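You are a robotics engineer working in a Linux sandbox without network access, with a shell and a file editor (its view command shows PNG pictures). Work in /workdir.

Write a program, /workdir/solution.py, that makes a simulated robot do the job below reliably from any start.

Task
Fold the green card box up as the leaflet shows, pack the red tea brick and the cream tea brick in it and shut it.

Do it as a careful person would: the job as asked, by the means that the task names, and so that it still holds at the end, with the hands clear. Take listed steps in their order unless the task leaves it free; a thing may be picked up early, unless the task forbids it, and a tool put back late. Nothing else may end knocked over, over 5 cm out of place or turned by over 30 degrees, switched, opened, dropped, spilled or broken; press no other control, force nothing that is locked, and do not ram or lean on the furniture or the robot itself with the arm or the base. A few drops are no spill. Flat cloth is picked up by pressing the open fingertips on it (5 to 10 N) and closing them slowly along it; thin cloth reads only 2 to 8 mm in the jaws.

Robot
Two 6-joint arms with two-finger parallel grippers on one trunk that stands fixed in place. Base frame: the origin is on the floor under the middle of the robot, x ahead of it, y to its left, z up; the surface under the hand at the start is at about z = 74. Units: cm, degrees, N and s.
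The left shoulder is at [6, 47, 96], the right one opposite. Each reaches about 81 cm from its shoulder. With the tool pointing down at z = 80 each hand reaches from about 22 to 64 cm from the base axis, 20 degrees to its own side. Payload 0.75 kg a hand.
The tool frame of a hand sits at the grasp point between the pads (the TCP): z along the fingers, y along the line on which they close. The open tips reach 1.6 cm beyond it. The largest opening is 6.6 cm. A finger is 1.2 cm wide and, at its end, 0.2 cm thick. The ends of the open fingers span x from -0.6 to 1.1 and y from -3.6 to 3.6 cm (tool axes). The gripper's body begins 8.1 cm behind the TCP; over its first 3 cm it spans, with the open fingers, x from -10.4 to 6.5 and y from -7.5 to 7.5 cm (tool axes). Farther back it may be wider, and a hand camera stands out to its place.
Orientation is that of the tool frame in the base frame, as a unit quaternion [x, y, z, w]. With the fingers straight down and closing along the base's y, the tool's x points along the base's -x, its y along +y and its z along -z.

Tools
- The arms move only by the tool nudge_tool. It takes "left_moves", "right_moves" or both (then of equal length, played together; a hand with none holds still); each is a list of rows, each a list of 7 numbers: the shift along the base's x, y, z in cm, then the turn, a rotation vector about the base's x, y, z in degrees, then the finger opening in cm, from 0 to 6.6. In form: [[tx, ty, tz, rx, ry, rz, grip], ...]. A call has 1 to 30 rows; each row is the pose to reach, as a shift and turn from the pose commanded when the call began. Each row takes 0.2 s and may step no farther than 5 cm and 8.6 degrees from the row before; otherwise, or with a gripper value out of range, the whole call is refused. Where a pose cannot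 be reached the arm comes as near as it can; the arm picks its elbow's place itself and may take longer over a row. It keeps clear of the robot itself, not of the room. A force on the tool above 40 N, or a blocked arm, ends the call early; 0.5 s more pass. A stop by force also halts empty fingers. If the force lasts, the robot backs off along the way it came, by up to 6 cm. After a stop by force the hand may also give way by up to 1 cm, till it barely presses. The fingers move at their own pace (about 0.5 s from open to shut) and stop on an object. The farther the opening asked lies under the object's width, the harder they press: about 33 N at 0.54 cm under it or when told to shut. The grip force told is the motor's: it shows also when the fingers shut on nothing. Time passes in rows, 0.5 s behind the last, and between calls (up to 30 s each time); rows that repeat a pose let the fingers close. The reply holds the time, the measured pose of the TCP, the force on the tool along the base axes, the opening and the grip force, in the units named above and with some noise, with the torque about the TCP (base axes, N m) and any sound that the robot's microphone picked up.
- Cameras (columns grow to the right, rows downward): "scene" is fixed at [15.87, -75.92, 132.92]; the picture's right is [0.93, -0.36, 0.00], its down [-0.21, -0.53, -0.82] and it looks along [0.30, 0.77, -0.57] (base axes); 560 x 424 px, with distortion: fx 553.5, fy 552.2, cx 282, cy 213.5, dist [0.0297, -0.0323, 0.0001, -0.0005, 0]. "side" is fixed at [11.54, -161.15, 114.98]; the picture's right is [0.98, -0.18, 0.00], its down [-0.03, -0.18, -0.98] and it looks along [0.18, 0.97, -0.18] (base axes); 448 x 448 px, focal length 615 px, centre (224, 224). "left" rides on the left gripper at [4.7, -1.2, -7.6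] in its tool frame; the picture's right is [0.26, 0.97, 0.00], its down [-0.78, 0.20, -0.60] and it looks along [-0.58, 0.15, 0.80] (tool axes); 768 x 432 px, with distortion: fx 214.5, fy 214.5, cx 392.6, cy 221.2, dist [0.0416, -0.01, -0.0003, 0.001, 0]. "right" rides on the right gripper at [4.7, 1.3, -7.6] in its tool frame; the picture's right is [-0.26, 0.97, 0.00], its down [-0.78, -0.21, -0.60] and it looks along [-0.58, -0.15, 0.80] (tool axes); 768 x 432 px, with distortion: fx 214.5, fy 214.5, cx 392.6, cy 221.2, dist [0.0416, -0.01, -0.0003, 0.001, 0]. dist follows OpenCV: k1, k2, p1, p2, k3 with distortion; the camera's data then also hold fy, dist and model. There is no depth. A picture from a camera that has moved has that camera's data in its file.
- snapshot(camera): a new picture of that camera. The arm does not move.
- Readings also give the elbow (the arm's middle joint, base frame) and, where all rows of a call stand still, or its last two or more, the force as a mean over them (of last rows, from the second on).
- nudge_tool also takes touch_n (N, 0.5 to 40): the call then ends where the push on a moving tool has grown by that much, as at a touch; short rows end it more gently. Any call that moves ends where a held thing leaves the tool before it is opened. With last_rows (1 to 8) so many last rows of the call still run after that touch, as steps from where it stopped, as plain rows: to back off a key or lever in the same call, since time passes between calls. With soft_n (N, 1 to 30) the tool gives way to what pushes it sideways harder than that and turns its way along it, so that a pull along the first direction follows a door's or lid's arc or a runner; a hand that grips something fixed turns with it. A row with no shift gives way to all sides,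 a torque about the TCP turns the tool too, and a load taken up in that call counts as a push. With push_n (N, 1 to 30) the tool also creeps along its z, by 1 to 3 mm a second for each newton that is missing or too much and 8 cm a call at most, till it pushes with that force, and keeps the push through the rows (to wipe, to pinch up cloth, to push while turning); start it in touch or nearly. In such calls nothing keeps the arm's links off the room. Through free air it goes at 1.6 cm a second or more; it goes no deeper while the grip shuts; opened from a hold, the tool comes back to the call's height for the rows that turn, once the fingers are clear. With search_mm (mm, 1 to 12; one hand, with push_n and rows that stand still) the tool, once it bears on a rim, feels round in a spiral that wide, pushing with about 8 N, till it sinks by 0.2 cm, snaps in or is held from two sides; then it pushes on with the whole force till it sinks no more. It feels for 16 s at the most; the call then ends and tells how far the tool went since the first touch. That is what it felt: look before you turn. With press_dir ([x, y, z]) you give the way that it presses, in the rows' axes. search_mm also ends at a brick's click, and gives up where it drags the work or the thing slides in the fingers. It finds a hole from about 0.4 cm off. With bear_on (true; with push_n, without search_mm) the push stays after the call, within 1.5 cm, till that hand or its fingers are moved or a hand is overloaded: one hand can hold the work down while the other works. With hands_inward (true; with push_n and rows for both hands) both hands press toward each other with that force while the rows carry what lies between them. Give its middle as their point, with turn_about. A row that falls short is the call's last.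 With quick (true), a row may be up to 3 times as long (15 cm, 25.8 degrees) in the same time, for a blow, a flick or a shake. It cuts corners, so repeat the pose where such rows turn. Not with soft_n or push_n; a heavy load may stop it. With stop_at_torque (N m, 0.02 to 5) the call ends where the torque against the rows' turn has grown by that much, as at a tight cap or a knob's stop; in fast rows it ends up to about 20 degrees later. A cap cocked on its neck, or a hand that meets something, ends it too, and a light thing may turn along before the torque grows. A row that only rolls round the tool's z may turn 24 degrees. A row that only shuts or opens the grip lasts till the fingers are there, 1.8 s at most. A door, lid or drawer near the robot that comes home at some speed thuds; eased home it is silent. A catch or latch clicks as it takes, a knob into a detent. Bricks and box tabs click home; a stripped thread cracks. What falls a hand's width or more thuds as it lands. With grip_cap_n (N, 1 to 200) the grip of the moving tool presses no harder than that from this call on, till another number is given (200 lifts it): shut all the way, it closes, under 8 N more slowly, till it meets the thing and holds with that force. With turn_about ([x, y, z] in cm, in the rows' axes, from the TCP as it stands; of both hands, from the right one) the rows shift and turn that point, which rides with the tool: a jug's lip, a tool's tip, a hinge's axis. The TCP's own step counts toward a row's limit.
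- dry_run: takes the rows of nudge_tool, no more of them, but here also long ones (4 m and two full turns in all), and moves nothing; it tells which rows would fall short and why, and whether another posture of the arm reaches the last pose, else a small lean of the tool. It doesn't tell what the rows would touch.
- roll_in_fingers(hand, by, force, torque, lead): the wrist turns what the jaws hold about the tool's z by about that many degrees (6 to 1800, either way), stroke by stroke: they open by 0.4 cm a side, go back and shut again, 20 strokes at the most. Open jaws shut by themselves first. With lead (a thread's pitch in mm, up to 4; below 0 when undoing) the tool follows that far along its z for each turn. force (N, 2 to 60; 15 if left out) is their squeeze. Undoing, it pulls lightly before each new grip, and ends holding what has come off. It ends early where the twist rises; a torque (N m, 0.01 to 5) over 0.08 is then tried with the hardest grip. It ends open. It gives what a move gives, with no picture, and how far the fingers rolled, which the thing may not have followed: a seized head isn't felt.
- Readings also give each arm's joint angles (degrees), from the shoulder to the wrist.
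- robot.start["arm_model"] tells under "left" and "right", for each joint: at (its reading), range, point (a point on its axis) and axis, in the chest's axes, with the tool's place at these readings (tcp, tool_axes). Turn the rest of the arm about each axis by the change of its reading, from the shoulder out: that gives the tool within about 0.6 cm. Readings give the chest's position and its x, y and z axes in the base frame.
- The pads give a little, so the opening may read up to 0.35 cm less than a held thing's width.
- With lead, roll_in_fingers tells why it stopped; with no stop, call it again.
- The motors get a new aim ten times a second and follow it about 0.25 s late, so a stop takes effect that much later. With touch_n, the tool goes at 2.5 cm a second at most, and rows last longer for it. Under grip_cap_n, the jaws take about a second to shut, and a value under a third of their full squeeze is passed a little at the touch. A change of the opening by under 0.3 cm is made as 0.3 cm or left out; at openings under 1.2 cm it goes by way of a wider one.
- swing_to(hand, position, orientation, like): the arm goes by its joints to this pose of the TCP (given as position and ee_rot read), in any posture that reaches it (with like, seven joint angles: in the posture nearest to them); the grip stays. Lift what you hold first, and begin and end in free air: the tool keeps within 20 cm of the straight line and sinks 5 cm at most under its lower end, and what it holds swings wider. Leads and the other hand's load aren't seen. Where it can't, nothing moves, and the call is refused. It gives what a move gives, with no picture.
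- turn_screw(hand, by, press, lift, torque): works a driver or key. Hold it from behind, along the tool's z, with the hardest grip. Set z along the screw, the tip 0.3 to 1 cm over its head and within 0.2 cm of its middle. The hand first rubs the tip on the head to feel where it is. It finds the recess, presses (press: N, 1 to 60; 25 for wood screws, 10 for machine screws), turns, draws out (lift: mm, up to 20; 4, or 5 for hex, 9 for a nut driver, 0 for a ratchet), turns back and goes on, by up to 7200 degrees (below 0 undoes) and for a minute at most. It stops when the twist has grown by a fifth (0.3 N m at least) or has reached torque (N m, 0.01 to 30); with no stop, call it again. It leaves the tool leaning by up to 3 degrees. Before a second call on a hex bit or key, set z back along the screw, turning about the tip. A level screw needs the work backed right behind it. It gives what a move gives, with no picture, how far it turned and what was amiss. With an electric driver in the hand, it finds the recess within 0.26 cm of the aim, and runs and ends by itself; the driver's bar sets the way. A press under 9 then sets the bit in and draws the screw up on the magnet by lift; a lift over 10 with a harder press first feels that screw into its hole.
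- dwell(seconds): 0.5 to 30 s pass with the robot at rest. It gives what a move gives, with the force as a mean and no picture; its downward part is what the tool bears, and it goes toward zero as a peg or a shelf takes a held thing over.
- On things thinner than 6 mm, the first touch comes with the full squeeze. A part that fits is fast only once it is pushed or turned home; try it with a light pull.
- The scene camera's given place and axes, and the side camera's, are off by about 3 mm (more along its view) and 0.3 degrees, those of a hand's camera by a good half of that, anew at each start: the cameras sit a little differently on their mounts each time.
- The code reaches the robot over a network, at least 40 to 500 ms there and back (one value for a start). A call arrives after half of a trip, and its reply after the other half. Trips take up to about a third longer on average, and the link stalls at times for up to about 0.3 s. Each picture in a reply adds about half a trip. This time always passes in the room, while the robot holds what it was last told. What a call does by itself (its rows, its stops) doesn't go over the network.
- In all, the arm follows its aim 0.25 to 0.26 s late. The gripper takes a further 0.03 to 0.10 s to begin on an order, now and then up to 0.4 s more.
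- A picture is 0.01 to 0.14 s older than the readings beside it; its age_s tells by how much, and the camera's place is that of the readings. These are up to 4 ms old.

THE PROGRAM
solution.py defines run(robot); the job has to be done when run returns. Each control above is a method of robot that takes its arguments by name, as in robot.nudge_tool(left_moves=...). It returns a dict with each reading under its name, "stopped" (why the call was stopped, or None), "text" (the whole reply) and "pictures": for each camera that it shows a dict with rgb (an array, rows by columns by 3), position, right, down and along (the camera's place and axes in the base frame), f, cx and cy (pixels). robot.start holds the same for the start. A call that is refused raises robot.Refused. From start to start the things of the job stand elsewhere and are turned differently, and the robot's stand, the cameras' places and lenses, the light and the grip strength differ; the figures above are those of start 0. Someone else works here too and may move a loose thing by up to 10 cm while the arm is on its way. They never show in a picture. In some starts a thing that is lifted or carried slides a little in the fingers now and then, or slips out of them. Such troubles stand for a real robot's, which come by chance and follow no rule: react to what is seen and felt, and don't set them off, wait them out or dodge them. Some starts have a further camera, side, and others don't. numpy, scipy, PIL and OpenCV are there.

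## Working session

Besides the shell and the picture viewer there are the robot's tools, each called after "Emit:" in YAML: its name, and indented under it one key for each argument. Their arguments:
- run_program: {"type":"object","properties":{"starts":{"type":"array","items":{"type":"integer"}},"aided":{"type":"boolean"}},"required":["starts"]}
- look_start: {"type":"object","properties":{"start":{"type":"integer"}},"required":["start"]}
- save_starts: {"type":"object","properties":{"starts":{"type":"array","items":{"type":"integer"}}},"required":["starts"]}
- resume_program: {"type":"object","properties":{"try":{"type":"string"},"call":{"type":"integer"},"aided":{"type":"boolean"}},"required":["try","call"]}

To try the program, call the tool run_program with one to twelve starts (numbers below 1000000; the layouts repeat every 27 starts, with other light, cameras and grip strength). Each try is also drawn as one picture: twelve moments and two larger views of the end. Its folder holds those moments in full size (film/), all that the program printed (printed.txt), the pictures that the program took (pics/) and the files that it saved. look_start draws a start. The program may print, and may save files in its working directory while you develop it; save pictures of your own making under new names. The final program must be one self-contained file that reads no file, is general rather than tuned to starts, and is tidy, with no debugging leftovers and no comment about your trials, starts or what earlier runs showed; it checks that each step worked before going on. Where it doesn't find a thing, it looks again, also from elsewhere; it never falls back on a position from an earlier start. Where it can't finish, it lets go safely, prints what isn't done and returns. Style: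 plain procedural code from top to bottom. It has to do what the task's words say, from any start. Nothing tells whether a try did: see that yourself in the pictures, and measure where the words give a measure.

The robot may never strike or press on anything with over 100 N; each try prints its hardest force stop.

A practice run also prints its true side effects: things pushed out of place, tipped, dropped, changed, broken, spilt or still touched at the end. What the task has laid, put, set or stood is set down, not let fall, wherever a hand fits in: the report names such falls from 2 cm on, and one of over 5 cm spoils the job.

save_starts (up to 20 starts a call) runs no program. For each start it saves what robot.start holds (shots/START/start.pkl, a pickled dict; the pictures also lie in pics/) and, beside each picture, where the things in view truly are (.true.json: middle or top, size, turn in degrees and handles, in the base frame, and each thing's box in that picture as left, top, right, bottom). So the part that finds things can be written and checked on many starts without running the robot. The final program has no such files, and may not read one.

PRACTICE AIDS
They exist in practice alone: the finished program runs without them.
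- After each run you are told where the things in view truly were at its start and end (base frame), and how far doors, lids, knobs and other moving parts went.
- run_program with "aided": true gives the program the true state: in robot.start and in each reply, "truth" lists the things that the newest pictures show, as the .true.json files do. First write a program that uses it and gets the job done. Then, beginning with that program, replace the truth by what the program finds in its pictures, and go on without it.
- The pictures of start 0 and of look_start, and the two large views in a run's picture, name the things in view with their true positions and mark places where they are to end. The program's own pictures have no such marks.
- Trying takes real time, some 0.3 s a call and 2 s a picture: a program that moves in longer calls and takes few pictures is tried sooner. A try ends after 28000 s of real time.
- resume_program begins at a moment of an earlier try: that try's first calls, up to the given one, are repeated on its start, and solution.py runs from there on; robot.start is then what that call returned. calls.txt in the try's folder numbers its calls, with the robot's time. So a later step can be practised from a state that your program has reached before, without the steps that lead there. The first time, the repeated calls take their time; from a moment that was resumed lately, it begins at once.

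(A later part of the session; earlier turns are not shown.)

```bash
cd /workdir; wc -l src/*.py dev/*.py; cat src/10_base.py src/20_arm.py
```

```text
   64 src/10_base.py
  188 src/20_arm.py
   90 src/30_box.py
  184 src/40_see.py
   62 src/50_moves.py
  116 src/60_fold.py
   26 src/65_carry.py
   39 dev/calib1.py
   16 dev/calib2.py
   36 dev/calib3.py
   22 dev/cam.py
   30 dev/fric.py
   24 dev/fric2.py
   57 dev/geom.py
   70 dev/h.py
   91 dev/lib.py
   17 dev/maps.py
   28 dev/rec.py
   23 dev/show.py
   31 dev/stiff.py
    5 dev/sub.py
   12 dev/t1.py
   15 dev/t2.py
   13 dev/t3.py
   11 dev/t4.py
    9 dev/trace.py
  111 dev/vis.py
 1390 total
"""Folds the green card box as the leaflet shows, packs the two tea bricks and shuts it.

Lengths are in cm, angles in degrees, forces in N.  Places on the box are given as (u, v, h):
u toward its front wall, v along that wall, h above the table.
"""
import re

import cv2
import numpy as np
from scipy.spatial.transform import Rotation

TABLE = 74.0
HANDS = ('left', 'right')
EX, EY, EZ = np.eye(3)
RAD = np.pi / 180

# What is known: box pose and crease angles, each arm's joint offsets, each camera's mounting error.
BOX = slice(0, 17)
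OFFSET = {'left': slice(17, 23), 'right': slice(23, 29)}
MOUNT = {name: slice(29 + 6 * k, 35 + 6 * k) for k, name in enumerate(('left', 'right', 'scene', 'side'))}
X = np.zeros(53)
COV = np.zeros((53, 53))
NOW = {}
ARM = {hand: {} for hand in HANDS}


class GiveUp(Exception):
    """A step that could not be done."""


# ---------------------------------------------------------------- geometry

def unit(v):
    return np.asarray(v, float) / np.linalg.norm(v)


def turn(vector):
    return cv2.Rodrigues(np.asarray(vector, float) * RAD)[0]


def turn_of(M):
    return Rotation.from_matrix(M).as_rotvec() / RAD


def wrap(angle):
    return (angle + 180) % 360 - 180


def heading(angle):
    return np.array([np.cos(angle * RAD), np.sin(angle * RAD), 0.0])


def axes(along, jaws):
    """Tool axes with the fingers along one direction, closing as near as can be along the other."""
    z = unit(along)
    y = unit(jaws - z * (jaws @ z))
    return np.column_stack([np.cross(y, z), y, z])


def leaning(azimuth, tilt, roll=0):
    """Fingers tilted from straight down toward an azimuth; at roll 0 the camera is on the low side."""
    return turn(EZ * azimuth) @ turn(-EY * tilt) @ np.diag([-1.0, 1, -1]) @ turn(EZ * roll)


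# ---------------------------------------------------------------- the arms

UPPER_ARM, FOREARM, HAND, ELBOW_SET = 30.59, 30.0, 20.0, 11.31
STIFFNESS = np.array([90, 310, 280, 75, 105, 23]) * RAD   # N m a degree
FRICTION = np.array([0.17, 0.75, 0.48, 0.08, 0.08, 0.25])  # degrees that a joint trails its command
JOINT_LOW = np.array([-170, -95, 20, -150, 12, -168])
JOINT_HIGH = np.array([170, 64, 160, 150, 120, 168])
WRIST_TO_TOOL = np.array([[0, 0, 1.0], [0, 1, 0], [-1, 0, 0]])


def joints(hand, p, M):
    """Joint angles for a tool pose; beyond reach they are those of the stretched arm."""
    w = p - HAND * M[:, 2] - ARM[hand]['shoulder']
    out, far = np.hypot(w[0], w[1]), min(np.linalg.norm(w), UPPER_ARM + FOREARM - 1e-3)
    waist = np.arctan2(w[1], w[0]) / RAD
    rise = np.arctan2(w[2], out) + np.arccos((UPPER_ARM ** 2 + far ** 2 - FOREARM ** 2) / (2 * UPPER_ARM * far))
    pitch = np.arctan2(w[2] - UPPER_ARM * np.sin(rise), out - UPPER_ARM * np.cos(rise)) / RAD
    shoulder = 90 - rise / RAD - ELBOW_SET
    N = (turn(EZ * waist) @ turn(-EY * pitch)).T @ M @ WRIST_TO_TOOL.T
    wrist = np.array([np.arctan2(N[1, 0], -N[2, 0]), np.arccos(np.clip(N[0, 0], -1, 1)), np.arctan2(N[0, 1], N[0, 2])])
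    return np.r_[waist, shoulder, 90 - pitch - shoulder, wrist / RAD]


def chain(hand, q):
    """Tool pose, and each joint's axis and a point on it."""
    shoulder = ARM[hand]['shoulder']
    A = turn(EZ * q[0])
    elbow = shoulder + UPPER_ARM * (A @ turn(EY * (q[1] + ELBOW_SET)))[:, 2]
    B = A @ turn(EY * (q[1] + q[2] - 90)) @ turn(EX * q[3])
    wrist = elbow + FOREARM * B[:, 0]
    M = B @ turn(EY * q[4]) @ turn(EX * q[5]) @ WRIST_TO_TOOL
    return (wrist + HAND * M[:, 2], M, np.array([EZ, A[:, 1], A[:, 1], B[:, 0], B[:, 1], M[:, 2]]),
            np.array([shoulder, shoulder, elbow, wrist, wrist, wrist]))


def margin(hand, way):
    """Degrees left to the nearest joint limit along a way through (place, axes, ...)."""
    q = np.unwrap([joints(hand, p, M) for p, M, *_ in way], period=360, axis=0)
    return min((q - JOINT_LOW).min(), (JOINT_HIGH - q).min())


def give(hand, q, force):
    """How far the joints yield when the pushing spot of the tool pushes with a force."""
    p, M, axis, point = chain(hand, q)
    return np.cross(axis, p + M @ ARM[hand]['spot'] - point) @ force / 100 / STIFFNESS


def sag(hand, q):
    _, M, _, point = chain(hand, q)
    out = (point[[2, 3]] - point[0]) @ heading(q[0])
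    hand_out = out[1] + 10 * M[:, 2] @ heading(q[0])
    return np.array([0, 0.018 * out[0] + 0.015 * hand_out, 0.018 * (hand_out - out[0]), 0, 0, 0])


def read_joints(hand):
    reply = NOW['reply']
    return joints(hand, np.array(reply[hand + '_position']), Rotation.from_quat(reply[hand + '_ee_rot']).as_matrix())


def tool(hand):
    """Where the tool truly is."""
    return chain(hand, read_joints(hand) + X[OFFSET[hand]])[:2]


def opening(hand):
    return NOW['reply'][hand + '_grip_width']


def forget_command(hand):
    """Takes up the pose where the arm stands as the one aimed at."""
    q = read_joints(hand)
    ARM[hand].update(aim=q, slack=np.zeros(6), trim=np.zeros(6), push=np.zeros(3),
                     command=chain(hand, q - sag(hand, q))[:2])


def command_for(hand, q, push):
    """The pose to command so that the arm, with its sag and friction, comes to q and pushes as asked."""
    arm = ARM[hand]
    load = give(hand, q, push)
    step = q - arm['aim'] + load - give(hand, q, arm['push'])
    arm['slack'] = np.clip(arm['slack'] + step / 0.06, -1, 1)
    arm['aim'], arm['push'] = q, push
    slack = np.where(arm['slack'] * load < -0.1, 0, arm['slack'])
    return chain(hand, q + load + arm['trim'] + FRICTION * slack - sag(hand, q))[:2]


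def send(hand, poses, carrying=False, **options):
    """Plays a list of (place, axes, opening). False if it was ended early."""
    arm = ARM[hand]
    while poses:
        p0, M0 = arm['command']
        rows = [[float(value) for value in (*(p - p0), *turn_of(M @ M0.T), np.clip(grip, 0, 6.6))]
                for p, M, grip in poses[:30]]
        reply = NOW['reply'] = NOW['robot'].nudge_tool(**{hand + '_moves': rows}, **options)
        p, M, arm['grip'] = poses[len(rows) - 1]
        arm['command'] = p, M
        lost = re.search(r'row (\d+).*left the tool', reply['stopped'] or '')
        if lost and not carrying:
            arm['command'] = chain(hand, read_joints(hand) - sag(hand, read_joints(hand)))[:2]
            poses = poses[min(int(lost[1]), len(poses) - 1):]
            poses = between((*arm['command'], poses[0][2]), poses[0], 4.8, 8.4) + poses[1:]
        elif reply['stopped'] or 'out of reach' in reply['text']:
            forget_command(hand)
            return False
        else:
            poses = poses[30:]
    return True


def between(a, b, pace, spin):
    """Evenly spaced (place, axes, opening) from just after a up to b."""
    rotation = turn_of(b[1] @ a[1].T)
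    count = int(np.ceil(max(np.linalg.norm(b[0] - a[0]) / pace, np.linalg.norm(rotation) / spin, 1)))
    return [(a[0] + (b[0] - a[0]) * f, turn(rotation * f) @ a[1], a[2] + (b[2] - a[2]) * f)
            for f in np.arange(1, count + 1) / count]


def aimed(hand):
    """The true pose and the opening that were last aimed at."""
    return (*chain(hand, ARM[hand]['aim'] + X[OFFSET[hand]])[:2], ARM[hand]['grip'])


def run_joints(hand, path, push=None, rest=1, **options):
    """Runs along a list of (true joint angles, opening) while the push goes over to the new one."""
    arm = ARM[hand]
    old, new = arm['push'], arm['push'] if push is None else np.asarray(push, float)
    poses = [(*arm['command'], arm['grip'])]
    for k, (q, grip) in enumerate(path):
        force = old + (new - old) * (k + 1) / len(path)
        poses += between(poses[-1], (*command_for(hand, q - X[OFFSET[hand]], force), grip), 4.8, 8.4)
    return send(hand, poses[1:] + poses[-1:] * rest, **options)


def follow(hand, way, pace=1.5, spin=5.0, **options):
    """Runs in straight lines through true (place, axes, opening); None keeps the one before."""
    poses = [aimed(hand)]
    for stop in way:
        stop = [old if new is None else new for old, new in zip(poses[-1], stop)]
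        poses += between(poses[-1], stop, pace, spin)
    return run_joints(hand, [(joints(hand, p, M), grip) for p, M, grip in poses[1:]], **options)


def go(hand, p=None, M=None, grip=None, **options):
    return follow(hand, [(p, M, grip)], **options)


def shift(hand, by, **options):
    return go(hand, aimed(hand)[0] + by, **options)


def settle(hand, within=0.12, tries=3):
    """Corrects the command till the tool stands where it was aimed; each joint comes in again from the same side."""
    arm = ARM[hand]
    for _ in range(tries):
        goal, (p, M) = aimed(hand), tool(hand)
        error = wrap(arm['aim'] - read_joints(hand))
        if np.linalg.norm(goal[0] - p) < within and np.linalg.norm(turn_of(goal[1] @ M.T)) < 8 * within:
            return True
        if np.abs(error).max() > 3:
            forget_command(hand)
            go(hand, *goal)
            continue
        arm['trim'] = np.clip(arm['trim'] + error, -2.5, 2.5)
        q, back = joints(hand, *goal[:2]), np.where(arm['slack'] < 0, 0.3, -0.3)
        run_joints(hand, [(q + back * f, goal[2]) for f in (1, 1, 0.5, 0)])
    return np.linalg.norm(aimed(hand)[0] - tool(hand)[0]) < 3 * within


def swing(hand, p, M, grip=None):
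    """Goes by the joints, which is for free air."""
    start, goal = ARM[hand]['aim'] + X[OFFSET[hand]], joints(hand, p, M)
    count = int(np.ceil((np.abs(goal - start) / [3, 3, 4, 7, 7, 8]).max() + 1e-6))
    grip = ARM[hand]['grip'] if grip is None else grip
    return run_joints(hand, [(start + (goal - start) * f, grip) for f in np.arange(1, count + 1) / count])


def begin(robot):
    start = robot.start
    NOW.update(robot=robot, reply=start)
    for hand in HANDS:
        ARM[hand].update(shoulder=np.array(start['chest position']) + start['arm_model'][hand]['point'][1], grip=6.6,
                         spot=np.zeros(3))
        forget_command(hand)
    X[:] = 0
    COV[:] = np.diag(np.r_[np.ones(17), [0.7, 0.6, 0.7, 1.5, 1.0, 1.8] * 2,
                           ([0.17] * 3 + [0.18] * 3) * 2, ([0.4] * 3 + [0.3] * 3) * 2] ** 2)
```

```bash
cd /workdir; cat src/30_box.py src/50_moves.py src/60_fold.py src/65_carry.py; cat solution.py
```

```text
# ---------------------------------------------------------------- the box

CARD = 0.27


def both_sides(half):
    return half + [(u, -v) for u, v in reversed(half)]


# name: panel it hangs on, a point of its crease, the crease's axis, its outline on the flat blank
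PANELS = {
    'base': (None, None, None, both_sides([(-6.9, 7.68), (6.92, 7.68)])),
    'front': ('base', (6.92, 0), (0, -1), both_sides([(6.92, 7.7), (11.02, 7.7)])),
    'top': ('front', (11.02, 0), (0, -1), both_sides([(11.02, 7.7), (11.3, 7.7), (11.3, 7.35), (11.7, 7.35)])),
    'inner': ('top', (11.7, 0), (0, -1),
              both_sides([(11.7, 7.35), (15.75, 7.1), (15.75, 5.9), (16.05, 5.8), (16.05, 2.6), (15.75, 2.5)])),
    'back': ('base', (-6.9, 0), (0, 1), both_sides([(-11.01, 7.65), (-6.9, 7.65)])),
    'lid': ('back', (-11.01, 0), (0, 1), both_sides([(-23.8, 7.25), (-11.01, 7.25)])),
    'flap': ('lid', (-23.8, 0), (0, 1), both_sides([(-27.0, 5.55), (-23.8, 6.7)]))}
SIGN = {'+': 1, '-': -1}
for tag, sign in SIGN.items():
    for name, parent, crease, axis, outline in (
            ('side', 'base', (0, 7.65), (sign, 0), [(-6.57, 7.65), (-6.57, 11.8), (6.57, 11.8), (6.57, 7.65)]),
            ('front ear', 'side' + tag, (6.57, 7.65), (0, -1),
             [(6.57, 8.0), (6.57, 11.6), (10.2, 11.6), (12.05, 10.55), (12.05, 8.0)]),
            ('back ear', 'side' + tag, (-6.57, 7.65), (0, 1),
             [(-11.32, 7.95), (-11.32, 10.55), (-9.3, 11.6), (-6.57, 11.6), (-6.57, 7.95)]),
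            ('wing', 'lid', (-11.01, 7.2), (sign, 0),
             [(-23.0, 7.2), (-21.75, 10.55), (-15.1, 10.55), (-13.8, 9.9), (-12.7, 9.1), (-11.9, 8.27), (-11.45, 7.2)])):
        PANELS[name + tag] = (parent, (crease[0], sign * crease[1]), axis, [(u, sign * v) for u, v in outline][::sign])
NAMES = list(PANELS)
ANGLE = {name: 2 + k for k, name in enumerate(NAMES) if k}
SLOTS = [[(6.27, sign * 2.4), (6.67, sign * 2.4), (6.67, sign * 6.0), (6.27, sign * 6.0)][::sign] for sign in (1, -1)]


def panel_frames(state):
    """For each panel the turn and shift that take (u, v, 0) of the flat blank to its place."""
    turns, shifts = [turn(EZ * state[2])], [np.array([state[0], state[1], TABLE + CARD / 2])]
    for name in NAMES[1:]:
        parent, crease, axis, _ = PANELS[name]
        k, crease = NAMES.index(parent), np.array([*crease, 0.0])
        fold = turn(np.array([*axis, 0.0]) * state[ANGLE[name]])
        shifts.append(shifts[k] + turns[k] @ (crease - fold @ crease))
        turns.append(turns[k] @ fold)
    return np.array(turns), np.array(shifts)


def at(u, v, h):
    """A place given from the middle of the box's base."""
    return np.array([X[0], X[1], TABLE]) + toward(u, v, h)


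def toward(u, v, h):
    return turn(EZ * X[2]) @ np.array([u, v, h], float)


def inside(outline, points):
    a = np.array(outline)
    b = np.roll(a, -1, 0)
    x, y = points[:, :1], points[:, 1:2]
    rise = np.where(b[:, 1] == a[:, 1], 1e-9, b[:, 1] - a[:, 1])
    crossed = ((a[:, 1] > y) != (b[:, 1] > y)) & (x < a[:, 0] + (y - a[:, 1]) * (b[:, 0] - a[:, 0]) / rise)
    return crossed.sum(1) % 2 == 1


def cut_edges(step=0.4):
    """Points along the cut edges: panel, (u, v) and the direction out of the card."""
    rows = []
    for k, name in enumerate(NAMES):
        joined = [PANELS[other][3] for other in NAMES if PANELS[other][0] == name or PANELS[name][0] == other]
        for outline in [PANELS[name][3]] + (SLOTS if k == 0 else []):
            for a, b in zip(np.array(outline), np.roll(outline, -1, 0)):
                length = np.linalg.norm(b - a)
                out = np.array([a[1] - b[1], b[0] - a[0]]) / length
                for f in (np.arange(int(length / step)) + 0.5) / max(int(length / step), 1):
                    point = a + (b - a) * f
                    if not any(inside(other, (point + 0.08 * out)[None])[0] for other in joined):
                        rows.append([k, *point, *out])
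    rows = np.array(rows)
    return rows[:, 0].astype(int), rows[:, 1:3], rows[:, 3:]


def hangs_on(name, other):
    return name is not None and (name == other or hangs_on(PANELS[name][0], other))


EDGE_PANEL, EDGE_POINT, EDGE_OUT = cut_edges()
MOVED_BY = np.array([[hangs_on(name, other) for other in NAMES[1:]] for name in NAMES])


# ---------------------------------------------------------------- simple moves

TIP = np.array([0.35, 0.0, 1.74])  # the fingers' ends in tool axes, when shut
EYE = np.array([4.7, 0.0, -7.6])
SIGHT = np.array([-0.58, 0.0, 0.81])
SAFE = TABLE + 14


def tip_of(side, grip):
    """The end of one finger's inner face, in tool axes."""
    return TIP + EY * side * grip / 2


def own_way(hand, p):
    """The azimuth from a hand's shoulder to a place."""
    d = p - ARM[hand]['shoulder']
    return np.arctan2(d[1], d[0]) / RAD


def rise(hand, height=SAFE):
    """Draws the hand up, and back toward its shoulder as far as its reach asks."""
    p, M, _ = aimed(hand)
    if p[2] < height:
        goal = np.array([p[0], p[1], height])
        while joints(hand, goal, M)[2] < JOINT_LOW[2]:
            goal = goal - heading(own_way(hand, goal)) * 0.5
        go(hand, goal, push=(0, 0, 0), pace=2.5)


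def park(hand):
    rise(hand)
    side = 1 if hand == 'left' else -1
    p = np.array([30, 30 * side, TABLE + 24])
    swing(hand, p, leaning(own_way(hand, p), 0), 6.6)


def look_at(hand, target, distance, skew=0, roll=0, tilt=0):
    """Brings a hand's camera over a place, leaning as far as its reach asks, and takes a picture."""
    while tilt < 60:
        M = leaning(own_way(hand, target) + skew, tilt, roll)
        p = target - M @ (EYE + SIGHT * distance)
        p[2] = max(p[2], TABLE + 8)
        if margin(hand, [(p, M)]) > 3:
            break
        tilt += 3
    swing(hand, p, M, 6.6)
    return take(hand)




def drag(hand, spot, goal):
    """Presses the fingertips on a spot of the flat card and draws it to a goal."""
    M = leaning(own_way(hand, spot), 0)
    while margin(hand, [(p - M @ TIP, M) for p in (spot, goal)]) < 3 and M[2, 2] < -0.7:
        M = turn(np.cross(heading(own_way(hand, spot)), EZ) * 4) @ M
    ARM[hand]['spot'] = TIP
    swing(hand, spot - M @ TIP + EZ * 5, M, 3.0)
    go(hand, spot - M @ TIP, push=-EZ * 6)
    go(hand, goal - M @ TIP, push=-EZ * 6 + unit(goal - spot) * 2, pace=1.0)
    go(hand, push=(0, 0, 0), rest=0)
    shift(hand, EZ * 6)
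# ---------------------------------------------------------------- folding panels that lie on the table

# panel: the middle of its crease, the way out to its edge, its width
STRIPS = {'flap': ((-23.8, 0), (-1, 0), 3.2)}
for tag, sign in SIGN.items():
    STRIPS['side' + tag] = ((0, sign * 7.65), (0, sign), 4.15)
    STRIPS['wing' + tag] = ((-18.4, sign * 7.2), (0, sign), 3.35)
MOST_LEAN = 42


def ray(angle):
    return np.array([np.cos(angle * RAD), np.sin(angle * RAD)])


def straddle(name, flip, inset, lean, grip, lift=0.0):
    """Tool pose with one fingertip on the card inside a crease and the other, leaning up from it, outside."""
    (u, v), out, _ = STRIPS[name]
    out, (cos, sin) = toward(*out, 0), ray(lean)
    M = axes(out * sin - EZ * cos, flip * (out * cos + EZ * sin))
    return at(u, v, CARD + lift + 0.2 * max(sin, 0)) - out * inset - M @ tip_of(-flip, grip), M, grip


def astride(name, flip, angle, radius, grip):
    """Tool pose with the fingers on either face of a panel, their tips at a radius from its crease."""
    (u, v), out, _ = STRIPS[name]
    out, (cos, sin) = toward(*out, 0), ray(angle)
    along = out * cos + EZ * sin
    M = axes(-along, flip * (out * sin - EZ * cos))
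    return at(u, v, CARD / 2) + along * radius - M @ TIP, M, grip


def best_flip(hand, poses_for):
    """Of the two ways round that the jaws can be, the one that keeps farthest from the joints' limits."""
    return max((1, -1), key=lambda flip: margin(hand, poses_for(flip)))


def fingertip(hand, side):
    p, M = tool(hand)
    return p + M @ tip_of(side, opening(hand))


def feel_flat_edge(hand, name, flip, inset, grip):
    """Rolls on the outer fingertip, which stands on the table, till the inner one lands. Gives that lean."""
    lean, lowest = -(CARD / grip) / RAD - 3, np.inf
    for _ in range(9):
        ARM[hand]['spot'] = tip_of(0, grip)
        go(hand, *straddle(name, flip, inset, lean, grip, -CARD - grip * np.sin(lean * RAD)), push=-EZ * 6)
        height = fingertip(hand, flip)[2]
        if height > lowest + 0.025:
            break
        lean, lowest = lean + 1, min(lowest, height)
    return lean - max(height - lowest, 0) / grip / RAD


def prise(hand, name, flip):
    """Grips from the card inside the crease to the panel's edge, and turns the hand up about the inner fingertip."""
    (u, v), out, width = STRIPS[name]
    out, rest = toward(*out, 0), X[ANGLE[name]]
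    flat = rest < 4
    inset = min(5.8 - width * np.cos(rest * RAD), 1.2 + rest / 16)
    lean, span = -5.5 if flat else -1, inset + width * np.cos(rest * RAD)
    go(hand, *straddle(name, flip, inset, lean, span + 0.7, width * np.sin(rest * RAD) + 0.9), pace=2.0)
    settle(hand)
    if flat:
        lean = feel_flat_edge(hand, name, flip, inset, span + 0.7)
    ARM[hand]['spot'] = tip_of(-flip, span)
    go(hand, *straddle(name, flip, inset, lean, span + 0.7), push=-EZ * 3, rest=0)
    go(hand, push=-EZ * 16, rest=0)
    lean -= 0.45
    go(hand, *straddle(name, flip, inset, lean, span - 0.2)[:2], width - 1.4, push=-EZ * 17 - out * 3,
       grip_cap_n=14 if rest < 20 else 12)
    caught=(opening(hand), round(fingertip(hand,flip)[2]-fingertip(hand,-flip)[2],2))
    follow(hand, [(*straddle(name, flip, inset, lean + (MOST_LEAN - lean) * f, span - 0.2 + (width - span) * f)[:2], None)
                  for f in np.linspace(0, 1, 10)[1:]], spin=6)
    note(hand, f'prise {name} rest {rest:.0f} a {inset:.1f} lean {lean:.1f} span {span:.2f} got {caught}->{opening(hand)} f {NOW["reply"][hand+"_finger_force"]}', name)
    inset = (at(u, v, 0) - fingertip(hand, -flip)) @ out
    follow(hand, [straddle(name, flip, inset, lean, grip) for lean, grip in
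                  zip(np.linspace(MOST_LEAN, 30, 5), np.linspace(opening(hand), 6.2, 5))],
           push=-EZ * 5, grip_cap_n=200, rest=0)
    follow(hand, [straddle(name, flip, inset, 30, 6.2, 0.5)], push=(0, 0, 0), rest=0)
    follow(hand, [straddle(name, flip, inset, 30, 6.2, 5), straddle(name, flip, 3.0, 0, 6.6, 6)], pace=2.0, spin=7)


def bend(hand, name, flip, goal):
    """Pinches a raised panel by its faces and turns it about its crease."""
    width, rest = STRIPS[name][2], X[ANGLE[name]]
    start = max(rest, 38)
    radius = max(1.1, 1.2 / np.tan(rest * RAD) + 0.3)
    goal = goal if radius < 1.4 else min(goal, 125)
    follow(hand, [astride(name, flip, start, width + 2.5, 2.0), astride(name, flip, rest, width + 0.5, 2.0)], pace=2.0, spin=7)
    settle(hand, 0.2)
    go(hand, *astride(name, flip, start, radius, 2.0))
    go(hand, grip=0)
    ARM[hand]['spot'] = TIP + EZ * radius
    caught=opening(hand)
    follow(hand, [astride(name, flip, angle, radius, 0) for angle in np.linspace(start, goal, 18)], push=-EZ * 7, spin=7, rest=15)
    note(hand, f'bend {name} rest {rest:.0f} r {radius:.1f} got {caught}->{opening(hand)} F {NOW["reply"][hand+"_ft_force"]} want {goal}', name)
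    back = 0.6 * goal - 3
    follow(hand, [astride(name, flip, angle, radius, 0) for angle in np.linspace(goal, back, 9)], push=(0, 0, 0), spin=8, rest=0)
    go(hand, grip=2.4)
    follow(hand, [astride(name, flip, back, width + 1, 2.4), straddle(name, flip, 3.0, 0, 6.6, 6)], pace=2.0, spin=7)


def fold_strip(hand, name, goal, enough):
    """Bends a panel up to an angle, so that it springs back to no less than enough."""
    flip = best_flip(hand, lambda flip: [astride(name, flip, angle, 1.5, 0) for angle in (40, 65, 90, 115, 140)])
    swing(hand, *straddle(name, flip, 3.0, 0, 6.6, 6))
    for attempt in range(6):
        look(hand)
        if X[ANGLE[name]] >= enough:
            return
        if X[ANGLE[name]] < 33:
            prise(hand, name, flip)
        else:
            bend(hand, name, flip, goal)
    raise GiveUp(f'the {name} is not folded')
# ---------------------------------------------------------------- moving the box

def with_box_at(pose, function, *arguments):
    """What a function would give if the box stood at another pose."""
    own = X[:3].copy()
    X[:3] = pose
    result = function(*arguments)
    X[:3] = own
    return result


def slide(hand, name, goal):
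    """Takes the box by a raised side and slides it to another pose."""
    angle, start = X[ANGLE[name]], X[:3].copy()
    count = int(max(np.linalg.norm(goal[:2] - start[:2]) / 1.5, abs(goal[2] - start[2]) / 5)) + 2
    poses = np.linspace(start, goal, count)
    flip = best_flip(hand, lambda flip: [with_box_at(pose, astride, name, flip, angle, 1.8, 0) for pose in poses])
    rise(hand, TABLE + 8)
    swing(hand, *astride(name, flip, angle, 7, 3))
    settle(hand, 0.3)
    go(hand, *astride(name, flip, angle, 1.8, 3))
    go(hand, grip=0)
    follow(hand, [with_box_at(pose, astride, name, flip, angle, 1.8, 0) for pose in poses[1:]])
    X[:3] = goal
    go(hand, grip=3)
    go(hand, *astride(name, flip, angle, 7, 3), pace=2.0)
import sys; sys.path.insert(0,'/workdir/dev')
from h import *
def run(robot):
    restore(robot,30,23); h='left'; look(h)
    for name,goal,enough,pose in (('side-',143,79,None),('side+',141,78,(38,16,-50)),('wing-',145,79,(42,14,-62)),('wing+',138,77,None),('flap',145,79,None)):
        if pose: slide(h,'side-',np.array(pose,float)); look(h)
        try: fold_strip(h,name,goal,enough)
        except GiveUp as e: print(e); break
        mark(name); rise(h)
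```

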